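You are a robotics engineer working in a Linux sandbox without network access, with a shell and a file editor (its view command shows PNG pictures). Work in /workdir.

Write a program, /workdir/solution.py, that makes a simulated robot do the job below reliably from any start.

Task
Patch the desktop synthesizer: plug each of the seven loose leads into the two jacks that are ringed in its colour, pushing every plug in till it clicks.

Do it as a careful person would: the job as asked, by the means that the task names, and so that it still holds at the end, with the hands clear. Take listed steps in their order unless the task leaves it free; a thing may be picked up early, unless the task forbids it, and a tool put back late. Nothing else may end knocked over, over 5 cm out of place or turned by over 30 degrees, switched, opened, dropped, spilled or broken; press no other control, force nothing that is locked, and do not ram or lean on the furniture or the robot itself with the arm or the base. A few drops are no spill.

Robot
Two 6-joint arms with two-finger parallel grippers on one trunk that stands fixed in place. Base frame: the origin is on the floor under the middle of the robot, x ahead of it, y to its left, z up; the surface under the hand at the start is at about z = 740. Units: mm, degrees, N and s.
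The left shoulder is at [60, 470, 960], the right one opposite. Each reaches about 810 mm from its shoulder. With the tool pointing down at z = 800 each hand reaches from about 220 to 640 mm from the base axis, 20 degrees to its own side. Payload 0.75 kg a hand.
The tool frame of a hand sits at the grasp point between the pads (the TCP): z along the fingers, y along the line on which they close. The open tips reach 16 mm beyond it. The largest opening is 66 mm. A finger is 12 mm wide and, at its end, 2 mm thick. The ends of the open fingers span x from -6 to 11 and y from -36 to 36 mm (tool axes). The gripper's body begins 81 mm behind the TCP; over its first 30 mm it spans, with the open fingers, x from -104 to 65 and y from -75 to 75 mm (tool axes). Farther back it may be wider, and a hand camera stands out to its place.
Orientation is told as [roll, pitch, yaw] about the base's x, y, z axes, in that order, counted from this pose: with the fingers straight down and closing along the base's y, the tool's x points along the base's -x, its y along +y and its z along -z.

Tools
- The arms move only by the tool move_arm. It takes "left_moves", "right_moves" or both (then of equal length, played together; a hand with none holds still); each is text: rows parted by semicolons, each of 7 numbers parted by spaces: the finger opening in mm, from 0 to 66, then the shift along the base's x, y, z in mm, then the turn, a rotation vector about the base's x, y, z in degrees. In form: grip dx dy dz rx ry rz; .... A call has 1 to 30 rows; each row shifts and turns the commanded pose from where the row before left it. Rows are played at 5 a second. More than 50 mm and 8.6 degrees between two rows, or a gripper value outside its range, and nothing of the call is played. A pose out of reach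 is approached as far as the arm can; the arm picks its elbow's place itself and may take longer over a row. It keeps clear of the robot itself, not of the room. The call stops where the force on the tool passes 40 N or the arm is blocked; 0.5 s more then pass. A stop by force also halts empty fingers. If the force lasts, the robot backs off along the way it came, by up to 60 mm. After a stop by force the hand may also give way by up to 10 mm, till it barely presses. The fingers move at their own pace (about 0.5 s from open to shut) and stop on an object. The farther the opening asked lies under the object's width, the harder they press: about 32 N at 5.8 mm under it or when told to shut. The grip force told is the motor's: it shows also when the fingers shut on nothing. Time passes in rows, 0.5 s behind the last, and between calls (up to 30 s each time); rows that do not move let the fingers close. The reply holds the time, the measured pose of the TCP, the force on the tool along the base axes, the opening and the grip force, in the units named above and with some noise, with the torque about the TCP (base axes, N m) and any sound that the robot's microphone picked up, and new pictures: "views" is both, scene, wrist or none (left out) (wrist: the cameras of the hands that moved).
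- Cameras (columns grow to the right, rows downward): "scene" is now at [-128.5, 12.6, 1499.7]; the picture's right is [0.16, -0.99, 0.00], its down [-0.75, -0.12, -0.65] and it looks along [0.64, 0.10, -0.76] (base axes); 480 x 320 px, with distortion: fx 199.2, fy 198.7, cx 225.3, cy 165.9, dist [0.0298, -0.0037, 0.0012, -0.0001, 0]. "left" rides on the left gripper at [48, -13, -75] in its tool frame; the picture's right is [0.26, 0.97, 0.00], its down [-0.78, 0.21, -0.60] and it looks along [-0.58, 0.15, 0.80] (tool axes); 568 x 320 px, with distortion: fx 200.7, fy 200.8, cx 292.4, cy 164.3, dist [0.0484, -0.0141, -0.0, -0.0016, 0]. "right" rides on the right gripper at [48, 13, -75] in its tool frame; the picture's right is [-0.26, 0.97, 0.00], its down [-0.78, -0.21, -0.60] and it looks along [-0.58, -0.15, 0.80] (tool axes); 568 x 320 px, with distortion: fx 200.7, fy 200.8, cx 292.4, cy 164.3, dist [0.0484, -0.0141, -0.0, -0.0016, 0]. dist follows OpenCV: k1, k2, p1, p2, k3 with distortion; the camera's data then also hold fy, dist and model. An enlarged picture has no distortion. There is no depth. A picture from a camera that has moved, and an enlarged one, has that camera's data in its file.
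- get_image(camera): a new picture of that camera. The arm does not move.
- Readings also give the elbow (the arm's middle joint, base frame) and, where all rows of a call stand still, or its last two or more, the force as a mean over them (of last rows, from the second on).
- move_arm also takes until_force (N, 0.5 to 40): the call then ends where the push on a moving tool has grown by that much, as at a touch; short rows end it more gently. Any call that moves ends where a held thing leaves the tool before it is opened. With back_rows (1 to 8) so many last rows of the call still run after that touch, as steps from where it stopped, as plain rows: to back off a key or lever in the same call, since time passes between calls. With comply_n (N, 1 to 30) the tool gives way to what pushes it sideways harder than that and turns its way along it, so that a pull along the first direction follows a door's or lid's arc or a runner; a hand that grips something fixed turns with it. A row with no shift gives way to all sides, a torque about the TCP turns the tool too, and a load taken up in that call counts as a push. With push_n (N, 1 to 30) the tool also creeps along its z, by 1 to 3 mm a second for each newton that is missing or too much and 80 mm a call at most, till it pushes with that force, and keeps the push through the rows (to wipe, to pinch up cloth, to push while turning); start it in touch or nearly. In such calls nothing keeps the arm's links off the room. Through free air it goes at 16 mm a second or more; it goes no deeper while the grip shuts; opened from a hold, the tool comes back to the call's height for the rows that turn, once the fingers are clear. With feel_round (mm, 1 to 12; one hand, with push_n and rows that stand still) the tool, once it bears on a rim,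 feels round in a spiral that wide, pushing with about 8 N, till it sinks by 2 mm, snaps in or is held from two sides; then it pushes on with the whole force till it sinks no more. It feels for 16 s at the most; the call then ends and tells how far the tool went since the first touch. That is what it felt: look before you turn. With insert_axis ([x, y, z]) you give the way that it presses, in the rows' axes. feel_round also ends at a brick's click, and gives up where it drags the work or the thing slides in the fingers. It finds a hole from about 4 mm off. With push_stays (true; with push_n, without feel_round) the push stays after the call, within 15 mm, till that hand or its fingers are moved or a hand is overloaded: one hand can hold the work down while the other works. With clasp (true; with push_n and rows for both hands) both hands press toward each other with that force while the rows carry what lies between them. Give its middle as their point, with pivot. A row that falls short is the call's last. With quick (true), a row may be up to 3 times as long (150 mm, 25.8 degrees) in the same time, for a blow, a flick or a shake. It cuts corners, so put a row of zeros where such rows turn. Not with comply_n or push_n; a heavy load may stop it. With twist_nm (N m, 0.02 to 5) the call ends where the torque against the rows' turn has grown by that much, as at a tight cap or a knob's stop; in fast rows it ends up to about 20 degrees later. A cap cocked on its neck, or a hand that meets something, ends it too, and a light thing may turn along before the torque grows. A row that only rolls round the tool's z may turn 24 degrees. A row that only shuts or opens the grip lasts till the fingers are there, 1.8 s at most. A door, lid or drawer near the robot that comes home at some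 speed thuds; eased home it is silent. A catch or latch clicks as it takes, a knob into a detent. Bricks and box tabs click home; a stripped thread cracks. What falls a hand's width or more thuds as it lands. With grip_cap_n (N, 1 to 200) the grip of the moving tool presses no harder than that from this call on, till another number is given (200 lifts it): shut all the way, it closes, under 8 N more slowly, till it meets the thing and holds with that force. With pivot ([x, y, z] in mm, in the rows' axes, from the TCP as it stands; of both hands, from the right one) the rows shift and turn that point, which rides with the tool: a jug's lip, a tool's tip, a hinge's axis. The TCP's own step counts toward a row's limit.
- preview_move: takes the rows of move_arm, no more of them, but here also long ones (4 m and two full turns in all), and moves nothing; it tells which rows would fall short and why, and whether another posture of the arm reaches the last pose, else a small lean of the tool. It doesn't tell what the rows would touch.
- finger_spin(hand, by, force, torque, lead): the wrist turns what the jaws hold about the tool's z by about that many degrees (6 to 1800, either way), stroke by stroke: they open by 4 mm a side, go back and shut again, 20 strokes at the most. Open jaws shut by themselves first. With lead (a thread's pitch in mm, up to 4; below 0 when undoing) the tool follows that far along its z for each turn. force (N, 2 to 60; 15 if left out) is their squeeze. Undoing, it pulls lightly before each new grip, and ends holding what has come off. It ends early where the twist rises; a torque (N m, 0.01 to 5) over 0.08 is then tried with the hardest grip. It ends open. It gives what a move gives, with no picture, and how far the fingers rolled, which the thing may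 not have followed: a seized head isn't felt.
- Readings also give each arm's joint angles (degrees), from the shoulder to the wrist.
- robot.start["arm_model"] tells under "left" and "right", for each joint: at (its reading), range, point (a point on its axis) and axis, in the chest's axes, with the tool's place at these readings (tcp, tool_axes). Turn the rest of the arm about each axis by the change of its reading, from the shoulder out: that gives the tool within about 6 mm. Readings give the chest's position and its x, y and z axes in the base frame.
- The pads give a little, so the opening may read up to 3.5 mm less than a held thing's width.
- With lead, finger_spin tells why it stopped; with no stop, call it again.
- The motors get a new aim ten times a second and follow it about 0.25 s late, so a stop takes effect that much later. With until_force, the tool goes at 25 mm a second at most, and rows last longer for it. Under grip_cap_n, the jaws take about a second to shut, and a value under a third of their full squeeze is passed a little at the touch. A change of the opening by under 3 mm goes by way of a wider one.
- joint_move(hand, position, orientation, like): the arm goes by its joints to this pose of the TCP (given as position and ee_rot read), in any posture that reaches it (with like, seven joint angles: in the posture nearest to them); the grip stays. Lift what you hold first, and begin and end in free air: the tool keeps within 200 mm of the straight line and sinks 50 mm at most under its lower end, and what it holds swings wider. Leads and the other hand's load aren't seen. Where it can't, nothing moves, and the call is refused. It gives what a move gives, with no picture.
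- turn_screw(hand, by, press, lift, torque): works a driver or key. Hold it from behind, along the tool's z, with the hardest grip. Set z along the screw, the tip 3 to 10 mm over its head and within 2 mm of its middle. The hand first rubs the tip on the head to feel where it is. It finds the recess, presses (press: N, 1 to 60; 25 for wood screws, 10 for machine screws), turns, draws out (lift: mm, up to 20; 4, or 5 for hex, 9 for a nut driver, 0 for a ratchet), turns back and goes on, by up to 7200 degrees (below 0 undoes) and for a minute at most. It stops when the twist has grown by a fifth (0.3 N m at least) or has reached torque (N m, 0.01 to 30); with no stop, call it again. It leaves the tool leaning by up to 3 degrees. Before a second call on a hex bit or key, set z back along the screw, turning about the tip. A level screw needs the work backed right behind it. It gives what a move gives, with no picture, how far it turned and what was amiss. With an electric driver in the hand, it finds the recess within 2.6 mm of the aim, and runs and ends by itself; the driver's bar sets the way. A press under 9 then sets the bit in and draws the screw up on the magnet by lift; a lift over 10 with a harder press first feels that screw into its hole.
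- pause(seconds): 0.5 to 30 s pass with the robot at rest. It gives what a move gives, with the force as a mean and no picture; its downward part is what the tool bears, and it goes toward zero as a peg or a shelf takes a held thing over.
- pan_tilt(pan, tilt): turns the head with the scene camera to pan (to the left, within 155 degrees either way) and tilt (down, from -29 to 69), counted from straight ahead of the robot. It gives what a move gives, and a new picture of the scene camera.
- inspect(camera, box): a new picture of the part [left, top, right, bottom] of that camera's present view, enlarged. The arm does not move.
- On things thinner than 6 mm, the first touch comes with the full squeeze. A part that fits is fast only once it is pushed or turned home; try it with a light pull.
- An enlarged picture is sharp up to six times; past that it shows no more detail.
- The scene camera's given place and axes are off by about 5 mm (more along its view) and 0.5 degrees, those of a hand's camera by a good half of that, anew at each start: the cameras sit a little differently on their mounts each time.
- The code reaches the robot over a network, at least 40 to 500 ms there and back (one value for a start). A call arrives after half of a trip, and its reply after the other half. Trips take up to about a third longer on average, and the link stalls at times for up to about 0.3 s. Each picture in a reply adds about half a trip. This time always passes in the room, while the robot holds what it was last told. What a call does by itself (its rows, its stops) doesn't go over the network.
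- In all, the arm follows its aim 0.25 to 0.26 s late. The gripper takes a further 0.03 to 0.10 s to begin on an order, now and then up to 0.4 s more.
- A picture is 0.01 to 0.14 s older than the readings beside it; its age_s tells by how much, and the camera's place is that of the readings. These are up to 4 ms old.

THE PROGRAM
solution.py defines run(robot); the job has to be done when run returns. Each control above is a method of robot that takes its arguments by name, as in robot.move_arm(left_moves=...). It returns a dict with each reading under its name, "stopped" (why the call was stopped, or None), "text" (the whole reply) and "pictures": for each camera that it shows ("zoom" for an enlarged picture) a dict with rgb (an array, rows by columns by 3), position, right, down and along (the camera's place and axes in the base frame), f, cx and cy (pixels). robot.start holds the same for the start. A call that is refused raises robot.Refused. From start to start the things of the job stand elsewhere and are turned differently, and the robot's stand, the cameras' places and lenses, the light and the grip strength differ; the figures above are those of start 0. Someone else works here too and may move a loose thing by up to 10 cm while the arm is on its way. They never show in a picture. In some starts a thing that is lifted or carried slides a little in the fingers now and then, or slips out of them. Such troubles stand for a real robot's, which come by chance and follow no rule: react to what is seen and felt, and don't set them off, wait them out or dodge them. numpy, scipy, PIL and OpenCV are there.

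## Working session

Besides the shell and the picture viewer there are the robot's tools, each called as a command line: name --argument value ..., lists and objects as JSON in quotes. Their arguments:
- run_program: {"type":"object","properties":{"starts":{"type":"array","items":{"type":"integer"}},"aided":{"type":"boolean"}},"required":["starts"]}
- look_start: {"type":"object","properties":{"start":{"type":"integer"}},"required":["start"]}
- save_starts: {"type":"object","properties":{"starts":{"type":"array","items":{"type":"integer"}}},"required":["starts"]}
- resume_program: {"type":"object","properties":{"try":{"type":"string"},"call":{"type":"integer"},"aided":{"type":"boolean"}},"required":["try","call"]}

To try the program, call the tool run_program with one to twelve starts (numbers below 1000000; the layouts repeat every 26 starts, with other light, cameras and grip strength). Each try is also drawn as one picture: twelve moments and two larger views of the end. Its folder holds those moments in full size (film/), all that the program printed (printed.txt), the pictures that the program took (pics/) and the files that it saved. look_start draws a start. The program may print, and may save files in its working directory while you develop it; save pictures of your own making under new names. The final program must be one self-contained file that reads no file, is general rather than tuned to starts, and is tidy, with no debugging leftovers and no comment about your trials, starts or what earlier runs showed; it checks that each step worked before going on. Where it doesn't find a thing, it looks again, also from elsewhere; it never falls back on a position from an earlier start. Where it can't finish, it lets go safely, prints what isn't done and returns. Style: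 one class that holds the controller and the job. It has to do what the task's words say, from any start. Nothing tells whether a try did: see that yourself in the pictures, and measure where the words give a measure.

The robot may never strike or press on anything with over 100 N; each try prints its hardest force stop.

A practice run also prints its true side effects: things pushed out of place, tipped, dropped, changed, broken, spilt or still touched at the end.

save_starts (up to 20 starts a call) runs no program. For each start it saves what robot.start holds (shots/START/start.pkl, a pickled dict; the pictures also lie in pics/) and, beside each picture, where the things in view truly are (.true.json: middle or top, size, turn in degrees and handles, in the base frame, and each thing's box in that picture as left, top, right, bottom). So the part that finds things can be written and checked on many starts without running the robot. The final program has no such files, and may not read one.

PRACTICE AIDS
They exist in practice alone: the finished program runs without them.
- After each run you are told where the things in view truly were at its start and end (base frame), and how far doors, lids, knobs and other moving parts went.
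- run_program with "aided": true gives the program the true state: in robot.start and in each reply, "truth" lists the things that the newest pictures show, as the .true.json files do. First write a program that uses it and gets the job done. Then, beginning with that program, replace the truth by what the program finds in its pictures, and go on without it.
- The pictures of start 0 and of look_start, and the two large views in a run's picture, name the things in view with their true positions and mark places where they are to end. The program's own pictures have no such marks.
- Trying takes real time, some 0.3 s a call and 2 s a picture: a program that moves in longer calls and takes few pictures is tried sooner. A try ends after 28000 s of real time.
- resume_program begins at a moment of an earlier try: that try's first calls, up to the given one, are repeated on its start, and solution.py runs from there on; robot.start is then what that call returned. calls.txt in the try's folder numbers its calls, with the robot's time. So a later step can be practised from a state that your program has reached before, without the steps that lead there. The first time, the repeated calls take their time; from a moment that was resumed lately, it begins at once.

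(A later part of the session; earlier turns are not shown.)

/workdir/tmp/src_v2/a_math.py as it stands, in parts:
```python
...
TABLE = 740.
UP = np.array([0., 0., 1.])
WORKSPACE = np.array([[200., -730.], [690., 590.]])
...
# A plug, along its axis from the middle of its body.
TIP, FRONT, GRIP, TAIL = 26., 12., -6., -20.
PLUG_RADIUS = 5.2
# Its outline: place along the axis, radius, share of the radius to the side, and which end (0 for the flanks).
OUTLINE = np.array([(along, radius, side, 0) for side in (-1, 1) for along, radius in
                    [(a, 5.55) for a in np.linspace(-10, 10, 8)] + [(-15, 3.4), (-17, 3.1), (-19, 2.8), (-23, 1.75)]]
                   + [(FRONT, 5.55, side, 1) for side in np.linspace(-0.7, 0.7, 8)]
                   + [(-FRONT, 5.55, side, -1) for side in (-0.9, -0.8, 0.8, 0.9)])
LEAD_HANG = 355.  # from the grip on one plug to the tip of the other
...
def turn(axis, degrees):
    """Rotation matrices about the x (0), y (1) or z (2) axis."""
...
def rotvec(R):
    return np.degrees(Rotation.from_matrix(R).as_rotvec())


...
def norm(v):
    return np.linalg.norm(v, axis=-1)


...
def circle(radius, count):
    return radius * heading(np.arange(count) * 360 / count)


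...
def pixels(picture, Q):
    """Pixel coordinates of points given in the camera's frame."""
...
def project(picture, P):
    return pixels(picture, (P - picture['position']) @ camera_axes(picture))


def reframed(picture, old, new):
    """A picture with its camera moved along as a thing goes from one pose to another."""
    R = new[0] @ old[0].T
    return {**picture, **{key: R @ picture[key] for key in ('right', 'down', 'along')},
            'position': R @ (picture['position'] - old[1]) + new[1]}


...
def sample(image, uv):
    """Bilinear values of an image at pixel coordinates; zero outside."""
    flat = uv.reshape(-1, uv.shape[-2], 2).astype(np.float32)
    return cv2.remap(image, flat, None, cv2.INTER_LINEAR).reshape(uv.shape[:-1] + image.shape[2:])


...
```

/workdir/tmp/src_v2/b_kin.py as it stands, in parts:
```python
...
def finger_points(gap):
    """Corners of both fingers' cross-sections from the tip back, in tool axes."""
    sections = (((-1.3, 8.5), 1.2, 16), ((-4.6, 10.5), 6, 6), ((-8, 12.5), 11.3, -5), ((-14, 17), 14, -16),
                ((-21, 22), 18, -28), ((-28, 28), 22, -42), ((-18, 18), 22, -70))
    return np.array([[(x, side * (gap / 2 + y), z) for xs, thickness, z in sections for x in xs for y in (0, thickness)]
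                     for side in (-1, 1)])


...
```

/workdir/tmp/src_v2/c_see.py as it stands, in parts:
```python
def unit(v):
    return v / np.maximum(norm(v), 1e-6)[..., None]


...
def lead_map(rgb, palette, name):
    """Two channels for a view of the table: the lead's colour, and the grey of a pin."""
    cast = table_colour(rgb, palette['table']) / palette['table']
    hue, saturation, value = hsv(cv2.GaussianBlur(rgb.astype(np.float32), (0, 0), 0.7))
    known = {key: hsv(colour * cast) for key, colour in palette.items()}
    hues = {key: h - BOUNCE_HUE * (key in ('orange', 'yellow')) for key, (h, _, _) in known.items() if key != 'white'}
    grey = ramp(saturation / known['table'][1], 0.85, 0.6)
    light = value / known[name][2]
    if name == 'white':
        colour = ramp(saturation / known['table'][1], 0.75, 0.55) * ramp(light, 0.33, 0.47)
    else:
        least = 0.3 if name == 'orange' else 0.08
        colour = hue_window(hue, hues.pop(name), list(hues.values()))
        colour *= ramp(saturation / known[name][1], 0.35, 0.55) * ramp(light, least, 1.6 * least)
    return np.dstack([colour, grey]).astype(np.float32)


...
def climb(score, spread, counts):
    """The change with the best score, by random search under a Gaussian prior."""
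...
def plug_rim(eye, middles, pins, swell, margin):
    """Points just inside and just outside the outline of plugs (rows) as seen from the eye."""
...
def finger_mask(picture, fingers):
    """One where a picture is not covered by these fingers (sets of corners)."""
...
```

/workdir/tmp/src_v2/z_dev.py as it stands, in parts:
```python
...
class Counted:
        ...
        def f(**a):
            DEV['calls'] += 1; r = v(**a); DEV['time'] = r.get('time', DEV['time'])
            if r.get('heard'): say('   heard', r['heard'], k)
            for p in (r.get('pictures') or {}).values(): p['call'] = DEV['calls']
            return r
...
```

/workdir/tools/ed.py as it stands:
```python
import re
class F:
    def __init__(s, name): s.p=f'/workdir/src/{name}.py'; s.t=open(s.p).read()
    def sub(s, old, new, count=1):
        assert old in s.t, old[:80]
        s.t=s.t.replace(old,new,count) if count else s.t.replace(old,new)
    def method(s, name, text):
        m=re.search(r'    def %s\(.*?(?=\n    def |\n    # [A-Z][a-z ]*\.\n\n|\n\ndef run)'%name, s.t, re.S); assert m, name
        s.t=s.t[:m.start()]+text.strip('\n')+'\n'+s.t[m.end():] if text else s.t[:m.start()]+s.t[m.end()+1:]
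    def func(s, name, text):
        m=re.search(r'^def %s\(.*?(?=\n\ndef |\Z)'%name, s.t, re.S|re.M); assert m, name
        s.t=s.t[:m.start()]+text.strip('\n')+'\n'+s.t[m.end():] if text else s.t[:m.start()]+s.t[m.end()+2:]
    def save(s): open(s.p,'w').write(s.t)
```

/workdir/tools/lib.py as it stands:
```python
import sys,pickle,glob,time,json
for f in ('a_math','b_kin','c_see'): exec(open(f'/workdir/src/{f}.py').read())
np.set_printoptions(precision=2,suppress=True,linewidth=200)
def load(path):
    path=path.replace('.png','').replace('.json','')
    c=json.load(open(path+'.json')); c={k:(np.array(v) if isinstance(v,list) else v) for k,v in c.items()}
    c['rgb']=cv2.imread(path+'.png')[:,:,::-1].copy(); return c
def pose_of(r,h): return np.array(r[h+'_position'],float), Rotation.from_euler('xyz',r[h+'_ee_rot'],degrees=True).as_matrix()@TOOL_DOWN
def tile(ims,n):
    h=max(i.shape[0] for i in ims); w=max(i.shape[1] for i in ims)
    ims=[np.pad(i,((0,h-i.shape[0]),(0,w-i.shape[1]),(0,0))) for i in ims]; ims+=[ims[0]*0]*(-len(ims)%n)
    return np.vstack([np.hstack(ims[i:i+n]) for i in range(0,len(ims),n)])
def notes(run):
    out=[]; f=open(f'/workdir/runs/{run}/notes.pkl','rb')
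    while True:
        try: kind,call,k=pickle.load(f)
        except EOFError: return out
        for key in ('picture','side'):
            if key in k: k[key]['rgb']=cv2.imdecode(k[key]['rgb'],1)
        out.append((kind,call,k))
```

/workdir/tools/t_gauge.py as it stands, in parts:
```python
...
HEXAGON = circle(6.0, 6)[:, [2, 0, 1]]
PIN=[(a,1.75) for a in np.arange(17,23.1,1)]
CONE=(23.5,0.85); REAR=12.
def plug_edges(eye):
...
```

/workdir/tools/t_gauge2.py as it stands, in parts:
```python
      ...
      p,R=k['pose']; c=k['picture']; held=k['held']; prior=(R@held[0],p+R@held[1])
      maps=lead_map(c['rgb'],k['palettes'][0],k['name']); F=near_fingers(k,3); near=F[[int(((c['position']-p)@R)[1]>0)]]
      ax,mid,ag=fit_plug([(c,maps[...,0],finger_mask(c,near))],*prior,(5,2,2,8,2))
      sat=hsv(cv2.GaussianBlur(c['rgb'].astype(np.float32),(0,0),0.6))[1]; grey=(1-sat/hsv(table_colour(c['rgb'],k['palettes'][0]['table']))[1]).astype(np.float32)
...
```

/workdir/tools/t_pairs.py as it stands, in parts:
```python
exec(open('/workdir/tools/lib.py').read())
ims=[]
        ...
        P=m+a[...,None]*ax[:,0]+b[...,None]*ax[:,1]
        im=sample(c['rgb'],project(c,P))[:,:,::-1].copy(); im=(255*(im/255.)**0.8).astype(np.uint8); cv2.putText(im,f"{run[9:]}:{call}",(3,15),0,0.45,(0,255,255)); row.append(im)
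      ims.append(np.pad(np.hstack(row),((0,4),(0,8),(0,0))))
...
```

View /workdir/tmp/a.png

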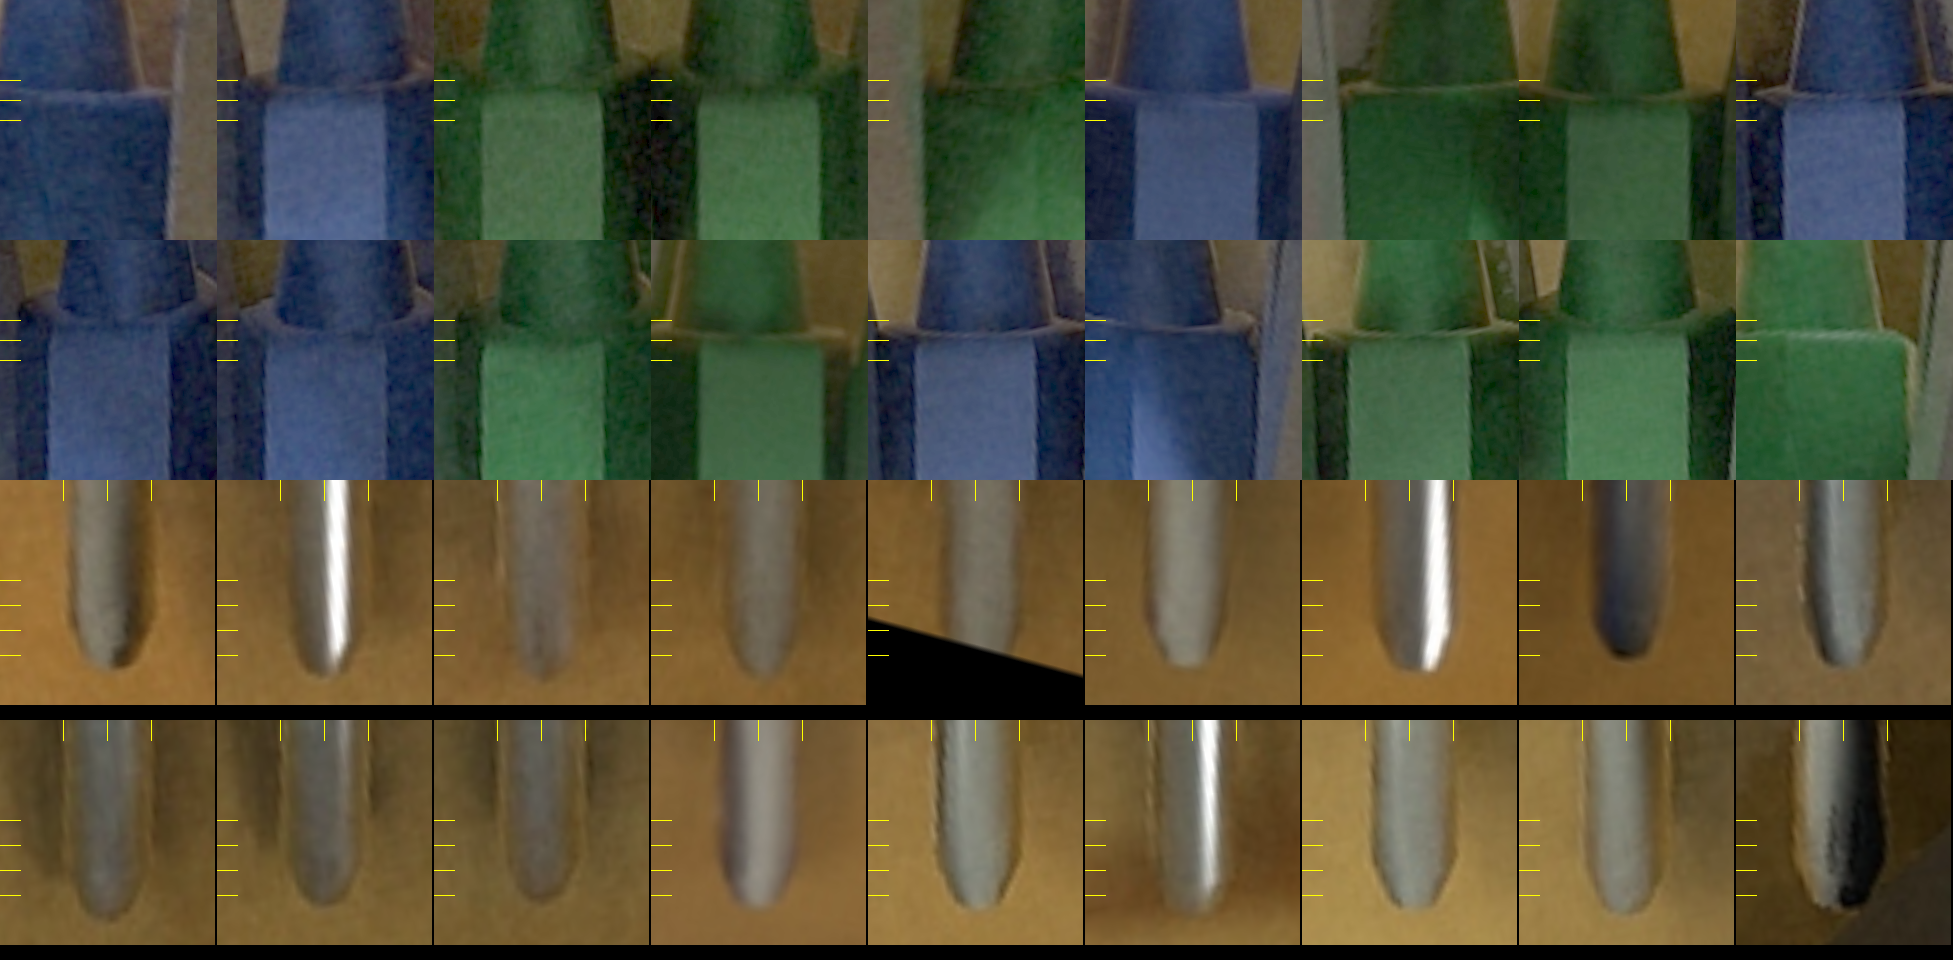

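```bash
cd /workdir && sed -i 's/REAR=12\./REAR=13./; s/PIN=\[(a,1.75)/PIN=[(a,1.62)/' tools/t_gauge.py && python3 tools/t_gauge.py 021_start0 021_start3 021_start5 021_start7 | cut -c1-150
```

```text
0 24 9.2 x [-0.   0.2 -2.   1.8 -0.1 29.6] score 57 rms 0.05 tip n 5 angle 53.2 two-view [ 0.9 54.2] sd [0. 0.] 0.07 0.48
       hover 32 [-0.1  0.2  0.8  3.5 -1.2  1.8] score 35 tip: depth 0.7 across 0.02 up 0.51
       hover 35 [0.3 0.2 0.6 0.2 0.1 1.4] score 41 tip: depth -0.4 across 0.01 up -0.50
0 66 10.5 x [ 0.5  0.  -1.1 15.8 -0.5 -4. ] score 70 rms 0.04 tip n 7 angle 44.2 two-view [-10.1  67.1] sd [ 6.1 10.4] 0.07 0.49
       hover 74 [  0.1   0.1   0.2  -6.8   0.2 -11.6] score 52 tip: depth -2.7 across -0.70 up -1.69
       hover 77 [ -0.    0.1   0.4  -2.2   1.1 -10.8] score 50 tip: depth -1.0 across -0.82 up -0.70
       hover 85 [-2.  -0.8  4.1  1.1  5.2  8.1] score 20 tip: depth -3.8 across -2.33 up -0.16
       hover 88 [  2.7   1.7  -4.5 -16.1   0.7   5.4] score 21 tip: depth -0.9 across -2.29 up -2.82
0 177 10.3 x [-2.2 -0.   1.6 14.3  0.8  4.5] score 64 rms 0.06 tip n 7 angle 35.7 two-view [-10.   65.4] sd [5.3 8.6] 0.07 0.52
       hover 185 [ 0.3  0.1 -0.7 -4.3 -1.1 -0.7] score 48 tip: depth -0.8 across 0.40 up -0.96
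       hover 188 [ 0.7 -0.1 -1.2 -1.9 -0.7 -2. ] score 47 tip: depth 0.7 across 0.43 up -0.23
       hover 191 [-0.1 -0.1 -0.8  0.  -0.5 -0.7] score 54 tip: depth 0.5 across 0.29 up 0.61
       hover 194 [ 3.2  0.6 -5.3 -0.9  3.6  3.3] score 28 tip: depth 5.8 across -1.96 up 0.62
0 240 10.5 x [ 1.9 -0.2 -1.5 10.5 -1.2 -2.5] score 70 rms 0.04 tip n 7 angle 39.5 two-view [ 0.6 40.9] sd [2.2 1.2] 0.06 0.47
       hover 248 [-0.2  0.1  0.3 -3.8  0.2  0.6] score 54 tip: depth -1.7 across -0.13 up -1.06
       hover 251 [-0.3  0.2  0.5 -4.   0.3  1.6] score 54 tip: depth -2.0 across -0.26 up -1.17
       hover 257 [-0.1  0.2  0.2 -4.8  0.8  0.5] score 55 tip: depth -2.0 across -0.41 up -1.35
       hover 260 [-0.6  0.4  0.8 -2.   0.9  1.1] score 49 tip: depth -1.7 across -0.67 up -0.62
0 335 9.2 x [ 5.7 -0.7 -2.   5.8 -2.7 25.9] score 63 rms 0.03 tip n 0 angle 44.3 two-view [-2.8 53.5] sd [0.9 1.9] 0.06 0.48
       hover 343 [-1.5  1.8  2.1 -0.8  1.3  1.4] score 44 tip: depth -3.6 across -0.70 up -0.76
       hover 346 [ 0.7 -0.6 -1.3 -5.6  4.3 -0.3] score 49 tip: depth -1.1 across -0.50 up -1.46
       hover 349 [-0.7  1.1  0.7 -3.   2.6  2.7] score 38 tip: depth -2.9 across -0.84 up -1.11
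       hover 355 [ 0.8 -0.5 -1.1 -8.   6.9 -0.6] score 41 tip: depth -2.6 across -0.84 up -2.36
3 30 10.6 x [-0.3  0.1 -0.9  1.6  0.8  2. ] score 73 rms 0.05 tip n 7 angle 48.4 two-view [-1.7 55.2] sd [0.6 1.8] 0.06 0.49
       hover 38 [ 0.3  0.  -0.2 -3.6 -0.3  1.5] score 51 tip: depth -1.1 across 0.27 up -0.87
       hover 41 [-0.1  0.1  0.6 -1.9 -0.7  1. ] score 56 tip: depth -1.3 across 0.40 up -0.63
       hover 44 [ 0.3 -0.1 -0.1 -5.1 -0.1  0.8] score 52 tip: depth -1.7 across 0.35 up -1.24
       hover 47 [ 0.5 -0.  -0.2 -7.7  0.2  1.1] score 49 tip: depth -2.7 across 0.35 up -1.83
3 219 9.1 x [-2.1  0.   0.1  1.1 -0.9 32.7] score 61 rms 0.04 tip n 7 angle 49.0 two-view [ 0.4 51.9] sd [0.2 0.7] 0.06 0.48
       hover 227 [ 0.7 -1.1 -1.  -0.7  0.7 -5.3] score 35 tip: depth 1.3 across 0.08 up -0.17
       hover 230 [ 1.1 -1.5 -1.5 -2.5  3.2 -4.8] score 32 tip: depth 0.7 across -0.19 up -0.73
       hover 236 [ 0.3 -0.  -0.3  0.5  0.3  0.3] score 37 tip: depth 0.5 across -0.38 up -0.12
       hover 239 [ 0.5 -0.7 -0.6 -0.2  0.6 -3.2] score 32 tip: depth 0.8 across -0.05 up -0.15
3 324 10.6 x [-0.8 -0.  -0.7  3.   0.4  1.2] score 76 rms 0.03 tip n 7 angle 47.0 two-view [ 0.9 46. ] sd [0.9 1.4] 0.06 0.51
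       hover 332 [ 0.   0.1  0.1 -1.5 -0.5  1.4] score 58 tip: depth -0.7 across 0.23 up -0.42
       hover 335 [ 0.5 -0.1 -0.7 -4.   0.   1. ] score 51 tip: depth -0.7 across 0.14 up -0.88
       hover 338 [ 0.5 -0.1 -0.9 -4.1  0.1  0.9] score 57 tip: depth -0.6 across 0.11 up -0.88
       hover 344 [ 0.4 -0.1 -0.7 -3.   0.   0.7] score 58 tip: depth -0.4 across 0.10 up -0.67
5 38 10.5 x [-0.9  1.  -1.7 -0.6  1.  -1.2] score 68 rms 0.03 tip n 0 angle 50.7 two-view [ 1.5 49.3] sd [0.9 1.8] 0.07 0.50
       hover 46 [ 0.2  0.1 -0.7 -1.4 -0.9  0.2] score 58 tip: depth 0.1 across 0.35 up -0.17
       hover 49 [ 0.1  0.1 -0.4 -1.6 -1.   0.6] score 55 tip: depth -0.3 across 0.36 up -0.26
       hover 52 [ 0.1 -0.  -0.3 -1.  -0.6 -0.4] score 60 tip: depth -0.2 across 0.29 up -0.14
       hover 57 [-0.1 -0.1  0.3  0.3 -0.7  0. ] score 53 tip: depth -0.3 across 0.38 up 0.02
5 125 10.5 x [-2.6  0.9 -0.9 13.8  0.5 -1.9] score 66 rms 0.03 tip n 0 angle 36.2 two-view [-3.3 50.3] sd [1.7 5.2] 0.07 0.52
       hover 133 [-0.1 -0.1  0.7  0.5  0.2 -0.4] score 53 tip: depth -0.4 across -0.10 up -0.22
       hover 136 [-0.5 -0.1  0.9 -2.2 -0.2 -0.9] score 57 tip: depth -1.8 across -0.07 up -0.72
       hover 139 [-0.6 -0.2  1.1 -1.9  0.  -0.9] score 55 tip: depth -2.0 across -0.13 up -0.68
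       hover 142 [-0.6 -0.2  1.  -2.2 -0.2 -0.8] score 59 tip: depth -2.0 across -0.04 up -0.69
5 189 10.5 x [-2.8  0.8 -0.2 11.   0.8 -2.2] score 67 rms 0.03 tip n 0 angle 39.0 two-view [ 1.6 33.6] sd [0.5 4.8] 0.07 0.52
       hover 197 [-0.1 -0.1  0.6 -1.2 -0.5 -0.8] score 52 tip: depth -1.0 across 0.13 up -0.58
       hover 200 [-0.3 -0.2  1.   0.1  0.1 -1.2] score 59 tip: depth -1.0 across -0.00 up -0.25
       hover 203 [-0.2 -0.1  0.6 -0.5 -0.2 -0.5] score 55 tip: depth -0.8 across 0.01 up -0.36
       hover 206 [ 0.6  0.2 -0.3  2.4  0.3 -0.1] score 60 tip: depth 1.5 across -0.05 up 0.34
5 257 10.5 x [-1.2  0.5  0.1 14.3 -0.8 -4.5] score 74 rms 0.05 tip n 7 angle 35.7 two-view [-3.  45.1] sd [0.5 1.4] 0.07 0.50
       hover 265 [-0.7 -0.3  1.5  1.6  1.5 -0.9] score 61 tip: depth -1.0 across -0.53 up 0.07
       hover 268 [-0.2 -0.   0.4 -3.3 -0.3 -0.5] score 51 tip: depth -1.6 across -0.16 up -0.95
       hover 271 [-0.3 -0.2  0.9  0.5  1.4 -1. ] score 56 tip: depth -0.6 across -0.59 up -0.16
       hover 274 [-0.5 -0.3  1.1  1.   1.5 -1.4] score 60 tip: depth -0.7 across -0.57 up 0.03
5 310 10.5 x [-3.1  0.2  0.3  1.3  0.2  6.2] score 71 rms 0.05 tip n 7 angle 48.7 two-view [-7.5 63.1] sd [4.3 6.4] 0.07 0.50
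       hover 318 [ 0.8 -0.2 -1.2 -2.2 -0.2  0.2] score 44 tip: depth 0.7 across 0.23 up -0.58
       hover 321 [ 0.4 -0.1 -0.5  1.6 -1.2  0. ] score 49 tip: depth 1.4 across 0.36 up 0.26
       hover 329 [ 0.6 -0.5 -0.6  5.1 -5.4 -6.4] score 21 tip: depth 3.2 across 2.26 up 1.25
       hover 332 [ 1.4 -1.3 -3.2 -5.1 -2.  -3.7] score 21 tip: depth 1.8 across 1.92 up -0.55
7 24 10.5 x [ 0.8 -0.1  0.1 -0.8 -0.2  1.7] score 65 rms 0.04 tip n 0 angle 50.8 two-view [ 0.4 51.9] sd [5.5 8.7] 0.06 0.48
       hover 32 [-0.1 -0.   0.3  0.2  0.1  0.8] score 57 tip: depth -0.2 across -0.05 up -0.02
       hover 35 [-0.  -0.  -0.  -0.4 -0.   1.1] score 56 tip: depth -0.2 across 0.01 up -0.03
       hover 41 [-0.   0.   0.1 -1.5  0.3  1.7] score 58 tip: depth -0.7 across -0.20 up -0.33
       hover 44 [ 0.1  0.1 -0.2 -2.1  0.2  2.3] score 57 tip: depth -0.7 across -0.26 up -0.42
7 121 9.2 x [ -2.4  -0.    3.3  13.7   1.6 -19.1] score 58 rms 0.09 tip n 7 angle 41.4 two-view [ 6.  25.9] sd [ 1.5 11.5] 0.06 0.49
       hover 129 [  0.7   0.   -0.6   0.5  -0.5 -10.5] score 46 tip: depth 0.9 across 0.53 up -0.21
       hover 132 [  0.6   0.   -0.8  -1.9  -1.6 -10.9] score 43 tip: depth 0.1 across 0.61 up -0.64
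       hover 135 [ 0.8  0.4 -1.3 -2.6 -2.2 -9.9] score 37 tip: depth 0.3 across 0.58 up -0.69
       hover 138 [ -0.1  -0.8   0.5  -0.3  -1.  -12.8] score 39 tip: depth -1.0 across 0.85 up -0.49
7 220 10.5 x [-1.5 -0.  -0.9  1.3  0.3 -1.6] score 69 rms 0.05 tip n 7 angle 48.7 two-view [-0.1 50.8] sd [1.1 2.9] 0.06 0.49
       hover 228 [ 0.1  0.1 -0.4 -2.3 -0.4  0.5] score 45 tip: depth -0.5 across 0.01 up -0.38
       hover 231 [-0.2 -0.1 -0.3 -1.2 -0.8 -1.5] score 43 tip: depth -0.4 across 0.41 up 0.01
       hover 234 [ 0.4  0.  -0.  -8.9 -0.8 -0.9] score 41 tip: depth -3.5 across -0.15 up -1.93
       hover 237 [-0.3 -0.1  0.1 -0.9 -0.  -1.2] score 44 tip: depth -0.6 across 0.03 up 0.02
7 323 10.2 x [ 0.5 -0.1  1.4 10.9 -0.5  7.6] score 65 rms 0.04 tip n 7 angle 39.1 two-view [-0.8 43.7] sd [0.3 1.7] 0.06 0.51
       hover 331 [ 0.1  0.2 -0.2 -4.4  0.6  1.7] score 48 tip: depth -1.4 across -0.36 up -1.12
       hover 334 [-0.   0.2 -0.1 -3.7  0.3  1.8] score 53 tip: depth -1.3 across -0.24 up -0.97
       hover 339 [ 0.2  0.2 -0.1 -7.3  0.9  5.4] score 52 tip: depth -2.6 across -0.48 up -1.97
       hover 342 [ 0.3  0.2  0.  -3.7  1.1  5. ] score 53 tip: depth -1.2 across -0.53 up -1.26
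7 395 9.2 x [-4.3  0.2 -4.2  2.1  0.  27.7] score 53 rms 0.06 tip n 5 angle 57.9 two-view [-0.9 59.5] sd [0.5 1.1] 0.06 0.51
       hover 403 [ 0.4  0.3  1.2 -6.3  2.5 -2.4] score 26 tip: depth -4.0 across 0.19 up -1.49
       hover 406 [ 0.8  0.9  3.  -6.8  3.2 -2.2] score 28 tip: depth -6.0 across 0.08 up -2.59
       hover 411 [ 0.5  1.3  4.3 -5.2  2.4 -2.7] score 29 tip: depth -6.6 across 0.27 up -2.53
       hover 414 [  0.4  -0.    0.5 -12.5   4.9  -2.5] score 28 tip: depth -6.2 across 0.23 up -1.68
rear 151 [-0.2  -0.01  0.16]
front 372 [-0.06 -0.01  0.04]
long 779 [-0.06 -0.01  0.07]
pin 147 [-0.03  0.15  0.33]
tip 87 [-0.04  0.02  0.06]
```

```bash
cd /workdir && cat > tmp/e1.py <<'E'
exec(open('/workdir/tools/ed.py').read())
A=F('a_math')
A.sub('''TIP, FRONT, GRIP, TAIL = 26., 12., -6., -20.
PLUG_RADIUS = 5.2
''','''TIP, FRONT, GRIP, REAR, TAIL = 26., 12., -6., -13., -21.
PLUG_RADIUS, PIN_RADIUS, TIP_RADIUS = 5.2, 1.6, 0.8
HEXAGON = np.array([(0, 6 * np.cos(a), 6 * np.sin(a)) for a in np.radians(np.arange(0, 360, 60))])
''')
A.sub('''[(a, 5.55) for a in np.linspace(-10, 10, 8)] + [(-15, 3.4), (-17, 3.1), (-19, 2.8), (-23, 1.75)]]
                   + [(FRONT, 5.55, side, 1) for side in np.linspace(-0.7, 0.7, 8)]
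                   + [(-FRONT, 5.55, side, -1) for side in (-0.9, -0.8, 0.8, 0.9)])''','''[(a, 5.75) for a in np.linspace(-11, 10, 8)] + [(-16, 3.5), (-18, 3.2), (-20, 2.9), (-24, 1.8)]]
                   + [(FRONT, 5.6, side, 1) for side in np.linspace(-0.7, 0.7, 8)]
                   + [(REAR, 5.6, side, -1) for side in (-0.9, -0.8, 0.8, 0.9)])''')
A.sub("UP = np.array([0., 0., 1.])","AHEAD, UP = np.eye(3)[::2]")
A.func('reframed','')
A.save()
C=F('c_see')
C.sub('''    """Two channels for a view of the table: the lead's colour, and the grey of a pin."""''','''    """Three channels for a view of the table: the lead's colour, the grey of a pin, and how pale things are."""''')
C.sub("return np.dstack([colour, grey]).astype(np.float32)","return np.dstack([colour, grey, 1 - saturation / known['table'][1]]).astype(np.float32)")
C.func('fit_plug','''
def fit_plug(picture, colour, shown, axes, middle, spread):
    """Fits a plug's outline to a map of its colour, where that is not hidden.

    spread: along, across and up in mm, pitch and yaw in degrees. Gives its axes, its middle and the agreement.
    """
    def moved(changes):
        return axes @ turn(2, changes[..., 4]) @ turn(1, changes[..., 3]), middle + changes[..., :3] @ axes.T

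    def agreement(changes):
        R, middles = moved(changes)
        inner, outer = (sample(image, project(picture, P))
                        for P in plug_rim(picture['position'], middles, R[..., 0], changes[:, 5], margin))
        weight = inner[..., 1] * outer[..., 1]
        return (weight * (inner[..., 0] - outer[..., 0])).sum(1), weight.sum(1)

    spread, found = np.r_[spread, 0.25], np.zeros(6)
    for margin, counts in ((1.8, (2000, 1000, 500, 500)), (0.7, (500,) * 7)):
        blur = 0.7 * margin * picture['f'] / norm(middle - picture['position'])
        image = np.dstack([cv2.GaussianBlur(colour, (0, 0), blur), shown])
        narrow = np.minimum(spread, [1.5, 1.5, 4, 8, 4, 1]) if margin < 1 else spread
        found = found + climb(lambda changes: 3 * agreement(found + changes)[0], narrow, counts)
    (total,), (weight,) = agreement(found[None])
    return *moved(found), total / max(weight, 10) / 0.85


def plug_edges(eye):
    """The edges of a plug that show from an eye, in its own axes: points, directions, and body (0), pin (1) or tip (2)."""
    sides = np.roll(HEXAGON, -1, 0) - HEXAGON
    facing = unit(HEXAGON + sides / 2) @ eye > PLUG_RADIUS
    rows = []
    for k, (corner, side) in enumerate(zip(HEXAGON, sides)):
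        if facing[k] or facing[k - 1]:
            rows += [(*corner + along * AHEAD, *AHEAD, 0) for along in np.arange(-10, 11.5, 1.5)]
        if facing[k] != (eye[0] > FRONT):
            rows += [(*corner + share * side + FRONT * AHEAD, *side / 6, 0) for share in np.linspace(0.12, 0.88, 7)]
    across = unit(np.cross(AHEAD, eye))
    end = TIP * AHEAD + TIP_RADIUS * unit(eye * [0, 1, 1]) * np.sign(TIP - eye[0])
    rows += [(*along * AHEAD + radius * across, *AHEAD, 1) for along in range(18, 24) for radius in (-PIN_RADIUS, PIN_RADIUS)]
    rows += [(*end + aside * across, *across, 2) for aside in np.linspace(-0.3, 0.3, 7)]
    rows = np.array(rows)
    return rows[:, :3], rows[:, 3:6], rows[:, 6].astype(int)


def seek_edges(picture, images, axes, middle, reach):
    """A plug's edges that show within reach of where they are expected: points, kinds, normals and pixels."""
    points, directions, kinds = plug_edges((picture['position'] - middle) @ axes)
    uv, onward, core = (project(picture, middle + P @ axes.T)
                        for P in (points, points + 0.1 * directions, points * AHEAD - (directions[:, :1] == 0) * AHEAD))
    along = unit(onward - uv)
    normals = along[:, ::-1] * [1, -1]
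    normals *= np.sign(((uv - core) * normals).sum(1))[:, None]
    steps = np.linspace(-1, 1, 41) * np.where(kinds == 2, 2.5, reach)[:, None] * picture['f'] / norm(middle - picture['position'])
    profiles = np.mean([sample(images, (uv + k * along)[:, None] + steps[..., None] * normals[:, None]) for k in (-1, 0, 1)], 0)
    slopes = np.gradient(profiles[..., :4], axis=1) / np.diff(steps)[:, :1, None]
    strength = cv2.GaussianBlur(np.where(kinds[:, None] > 0, -100 * slopes[..., 3], norm(slopes[..., :3])), (9, 1), 1.5)
    peaks, heights = strength.argmax(1), strength.max(1)
    weights = np.clip(strength - 0.6 * heights[:, None], 1e-9, None) * (abs(np.arange(41) - peaks[:, None]) < 10)
    seen = uv + normals * ((weights * steps).sum(1) / weights.sum(1))[:, None]
    good = (heights > 2.5) & (abs(peaks - 20) < 17) & (profiles[..., 4].min(1) > 0.9)
    return points[good], kinds[good], normals[good], seen[good]


def gauge_plug(picture, pale, shown, axes, middle, spread):
    """The exact pose of a near plug from its edges: how many of them agree, its axes, its middle, and whether its tip shows."""
    def moved(x):
        return axes @ turn(2, x[4]) @ turn(1, x[3]) @ turn(0, x[5]), middle + axes @ x[:3]

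    def residuals(x):
        R, centre = moved(x)
        off = ((project(picture, centre + points @ R.T) - seen) * normals).sum(1)
        return np.r_[off / np.array([0.12, 0.2, 0.12])[kinds] * norm(middle - picture['position']) / picture['f'], x / spread]

    images, found = np.dstack([cv2.GaussianBlur(picture['rgb'].astype(np.float32), (0, 0), 0.6), pale, shown]), np.zeros(6)
    for reach in (1.4, 1., 0.7):
        points, kinds, normals, seen = seek_edges(picture, images, *moved(found), reach)
        fit = least_squares(residuals, found, loss='cauchy', f_scale=1.5 + 6 * (reach > 1), max_nfev=12)
        found = fit.x
    agreeing = np.exp(-fit.fun[:-6] ** 2 / 2)
    return agreeing.sum(), *moved(found), agreeing[kinds == 2].sum() > 3
''')
C.save()
E
python3 tmp/e1.py && cat > tools/t_gauge.py <<'E'
exec(open('/workdir/tools/lib.py').read())
ims=[]
def near(k,c):
    p,R=k['pose']; return finger_mask(c,(p+finger_points(k['gap'])[:,:12]@R.T)[[int(((c['position']-p)@R)[1]>0)]])
for run in sys.argv[1:]:
    N=[n for n in notes(run) if n[0]=='held']
    for i,(kind,call,k) in enumerate(N):
      if 'side' in k or not(i+2<len(N) and 'side' in N[i+1][2]): continue
      p,R=k['pose']; c=k['picture']; held=k['held']; prior=(R@held[0],p+R@held[1])
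      maps=lead_map(c['rgb'],k['palettes'][0],k['name']); sh=near(k,c); t=time.time()
      ax,mid,ag=fit_plug(c,maps[...,0],sh,*prior,(5,2,2,8,2)); t1=time.time()
      fits=[gauge_plug(c,maps[...,2],sh,ax@turn(0,roll),mid,np.array([3,2,3,12,3,20.])) for roll in range(-20,40,10)]
      score,axes,middle,tipok=max(fits,key=lambda f:f[0])
      tipf=(middle+TIP*axes[:,0]-p)@R; sight=unit(tipf-(c['position']-p)@R); later=[]
      for n in N[i+2:i+8]:
          if 'side' not in n[2]: break
          h=n[2]['held']; later.append([(h[1]+TIP*h[0][:,0]-tipf)@sight,np.degrees(np.arccos(h[0][2,0]))])
      later=np.array(later)
      print(run[9:],call,k['gap'],'coarse',(mid-prior[1])@prior[0],rotvec(prior[0].T@ax)[1].round(1),'fine',(middle-prior[1])@prior[0],'%.1f'%(-np.degrees(axes[:,0]@prior[0][:,2])),[round(f[0]) for f in fits],tipok,'angle %.1f'%np.degrees(np.arccos(axes[:,0]@R[:,2])),'two',np.median(later,0).round(1),'%.2f'%(time.time()-t1))
      u,v=project(c,middle+8*axes[:,0]).astype(int); z=2.0
      im=cv2.resize(cv2.getRectSubPix(c['rgb'],(130,220),(float(u),float(v))),None,fx=z,fy=z,interpolation=cv2.INTER_CUBIC)[:,:,::-1].copy()
      for q in project(c,middle+plug_edges((c['position']-middle)@axes)[0]@axes.T):
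          q=((q-[u,v]+[64.5,109.5])+0.5)*z-0.5; cv2.circle(im,(int(q[0]*4),int(q[1]*4)),3,(255,255,0),-1,cv2.LINE_AA,2)
      cv2.putText(im,f"{run[9:]}:{call}",(3,15),0,0.45,(0,255,255)); ims.append(im)
      out=[]
      for n in N[i+1:i+4]:
          k2=n[2]
          if 'side' not in k2: break
          p2,R2=k2['pose']; c2=k2['side']; pr=(R2@R.T@axes,p2+R2@((middle-p)@R))
          sc2,a2,m2,_=gauge_plug(c2,np.zeros(c2['rgb'].shape[:2],np.float32),near(k2,c2),*pr,np.array([2,0.3,0.3,0.7,1,5.]))
          dt=(m2+TIP*a2[:,0]-pr[1]-TIP*pr[0][:,0])@R2; sd=unit(np.cross(sight,[0,1,0]))
          out.append('%d: %.0f d%.1f a%.2f u%.2f'%(n[1],sc2,dt@sight,dt@np.cross(sd,sight),dt@sd))
      print('        ',' | '.join(out))
cv2.imwrite('tmp/a.png',tile(ims[:21],7))
E
python3 tools/t_gauge.py 021_start0 021_start3 021_start5 021_start7
```

```text
0 24 9.2 coarse [ 0.6   0.6  -3.24] -4.7 fine [ 0.38  0.42 -3.17] 3.3 [49, 44, 40, 40, 49, 51] True angle 51.7 two [-1.  54.2] 0.16
         32: 30 d-1.4 a0.29 u-0.63 | 35: 33 d-2.8 a0.45 u-1.35
0 66 10.5 coarse [ 0.98  0.03 -3.36] 3.4 fine [ 0.42  0.01 -0.91] 15.3 [63, 63, 63, 40, 33, 40] True angle 44.5 two [-9.8 67.1] 0.14
         74: 42 d-2.0 a-0.76 u-1.40 | 77: 41 d-0.2 a-0.81 u-0.30 | 85: 23 d0.4 a-2.56 u-0.05
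0 177 10.3 coarse [-0.35  0.49 -2.39] 19.5 fine [-1.78  0.19  0.55] 14.3 [33, 56, 56, 56, 34, 35] True angle 35.6 two [-11.2  65.4] 0.13
         185: 40 d-0.2 a0.04 u-0.22 | 188: 35 d-0.0 a0.15 u0.05 | 191: 45 d-0.6 a0.06 u0.52
0 240 10.5 coarse [ 2.86 -0.22 -1.94] 19.3 fine [ 1.93 -0.28 -1.56] 10.2 [37, 67, 67, 66, 30, 37] True angle 39.8 two [ 0.6 40.9] 0.14
         248: 50 d-1.7 a-0.21 u-1.08 | 251: 50 d-0.1 a-0.27 u-0.43 | 257: 49 d-1.2 a-0.46 u-1.01
0 335 9.2 coarse [ 6.29 -0.72 -1.56] 14.3 fine [ 5.57 -0.67 -1.96] 2.6 [63, 42, 43, 45, 60, 60] False angle 47.5 two [-1.6 53.5] 0.13
         343: 40 d-2.0 a-0.64 u-0.51 | 346: 40 d0.3 a-0.54 u-0.01 | 349: 30 d-2.6 a-1.03 u-1.61
3 30 10.6 coarse [ 0.36  0.16 -1.45] -11.9 fine [-0.34  0.17 -0.83] 1.7 [41, 66, 66, 66, 41, 36] True angle 48.3 two [-1.6 55.2] 0.14
         38: 44 d-0.1 a0.46 u-0.31 | 41: 47 d-0.5 a0.49 u-0.38 | 44: 41 d-1.9 a0.42 u-1.25
3 219 9.1 coarse [-1.47 -0.15 -1.05] -6.0 fine [-1.79 -0.04 -0.59] 0.6 [60, 41, 37, 36, 61, 61] True angle 49.4 two [-0.2 51.9] 0.14
         227: 33 d0.2 a0.06 u-0.08 | 230: 22 d0.8 a-0.25 u-0.56 | 236: 29 d0.2 a-0.36 u-0.14
3 324 10.6 coarse [ 0.54  0.1  -2.32] -15.8 fine [-0.82  0.09 -0.52] 6.2 [36, 37, 60, 60, 22, 27] True angle 43.8 two [-0.1 46. ] 0.14
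         332: 48 d-0.2 a0.20 u-0.29 | 335: 47 d-1.3 a0.04 u-0.85 | 338: 44 d-1.1 a0.06 u-0.65
5 38 10.5 coarse [ 0.25  0.95 -2.11] -19.2 fine [-0.76  1.05 -2.04] 1.9 [52, 63, 63, 63, 33, 32] True angle 48.1 two [ 0.1 49.3] 0.14
         46: 46 d-0.3 a0.21 u-0.11 | 49: 39 d-0.4 a0.28 u-0.19 | 52: 49 d-0.7 a0.22 u-0.25
5 125 10.5 coarse [-1.65  1.03 -3.67] -2.9 fine [-2.49  0.9  -0.79] 16.3 [44, 42, 65, 57, 26, 30] True angle 33.5 two [-4.3 50.3] 0.15
         133: 40 d-0.4 a-0.01 u-0.53 | 136: 47 d-1.1 a-0.08 u-0.76 | 139: 47 d-0.1 a-0.06 u-0.28
5 189 10.5 coarse [-1.25  1.09 -4.2 ] 2.8 fine [-2.44  0.81 -0.5 ] 14.9 [52, 53, 62, 30, 24, 29] True angle 34.9 two [-0.3 33.6] 0.15
         197: 40 d-0.3 a0.00 u-0.40 | 200: 51 d-0.2 a0.02 u-0.35 | 203: 44 d-0.0 a0.04 u-0.35
5 257 10.5 coarse [-0.07  0.46 -2.08] 16.7 fine [-1.52  0.24  1.57] 17.5 [63, 55, 54, 40, 43, 39] True angle 32.2 two [-2.9 45.1] 0.14
         265: 46 d-0.1 a-0.38 u-0.39 | 268: 46 d-0.0 a-0.36 u-0.32 | 271: 40 d-0.1 a-0.52 u-0.38
5 310 10.5 coarse [-1.76  0.41 -2.47] -5.7 fine [-2.83  0.09 -0.3 ] 1.0 [38, 29, 50, 63, 47, 65] True angle 49.0 two [-8.  63.1] 0.15
         318: 37 d-1.4 a0.04 u-0.87 | 321: 36 d-0.1 a0.16 u-0.15 | 329: 22 d-0.0 a2.24 u0.51
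7 24 10.5 coarse [ 1.82  0.01 -1.83] -7.9 fine [ 0.98 -0.1  -0.16] 2.1 [38, 60, 61, 60, 40, 34] True angle 47.9 two [-1.1 51.9] 0.15
         32: 44 d-0.7 a0.11 u-0.29 | 35: 44 d-0.9 a0.07 u-0.35 | 41: 47 d-1.2 a-0.02 u-0.50
7 121 9.2 coarse [-0.8   0.73 -1.95] -1.7 fine [-1.45  0.19 -0.01] 12.3 [58, 54, 40, 40, 40, 58] True angle 42.6 two [ 3.1 25.9] 0.15
         129: 42 d-0.2 a0.09 u-0.36 | 132: 41 d-0.4 a0.23 u-0.31 | 135: 35 d0.1 a0.17 u-0.20
7 220 10.5 coarse [-0.63 -0.35 -2.67] -5.9 fine [-1.37  0.01 -1.3 ] 2.2 [37, 60, 60, 33, 32, 28] True angle 47.8 two [-0.9 50.8] 0.15
         228: 34 d4.5 a0.53 u2.86 | 231: 34 d-0.2 a0.55 u0.34 | 234: 31 d0.8 a0.12 u-1.01
7 323 10.2 coarse [ 2.84  1.44 -3.81] -2.3 fine [0.99 0.01 0.37] 10.6 [40, 23, 35, 60, 60, 44] True angle 39.4 two [-1.9 43.7] 0.15
         331: 44 d-0.3 a-0.38 u-0.39 | 334: 50 d-0.2 a-0.29 u-0.29 | 339: 46 d-2.2 a-0.49 u-1.62
7 395 9.2 coarse [-3.84  0.26 -2.53] -8.9 fine [-3.74  0.73 -7.06] 0.4 [53, 53, 43, 42, 52, 50] True angle 59.6 two [-3.1 59.5] 0.15
         403: 18 d-4.2 a0.25 u-2.51 | 406: 21 d-0.3 a-0.26 u-0.82 | 411: 27 d-0.5 a0.52 u-0.89
```

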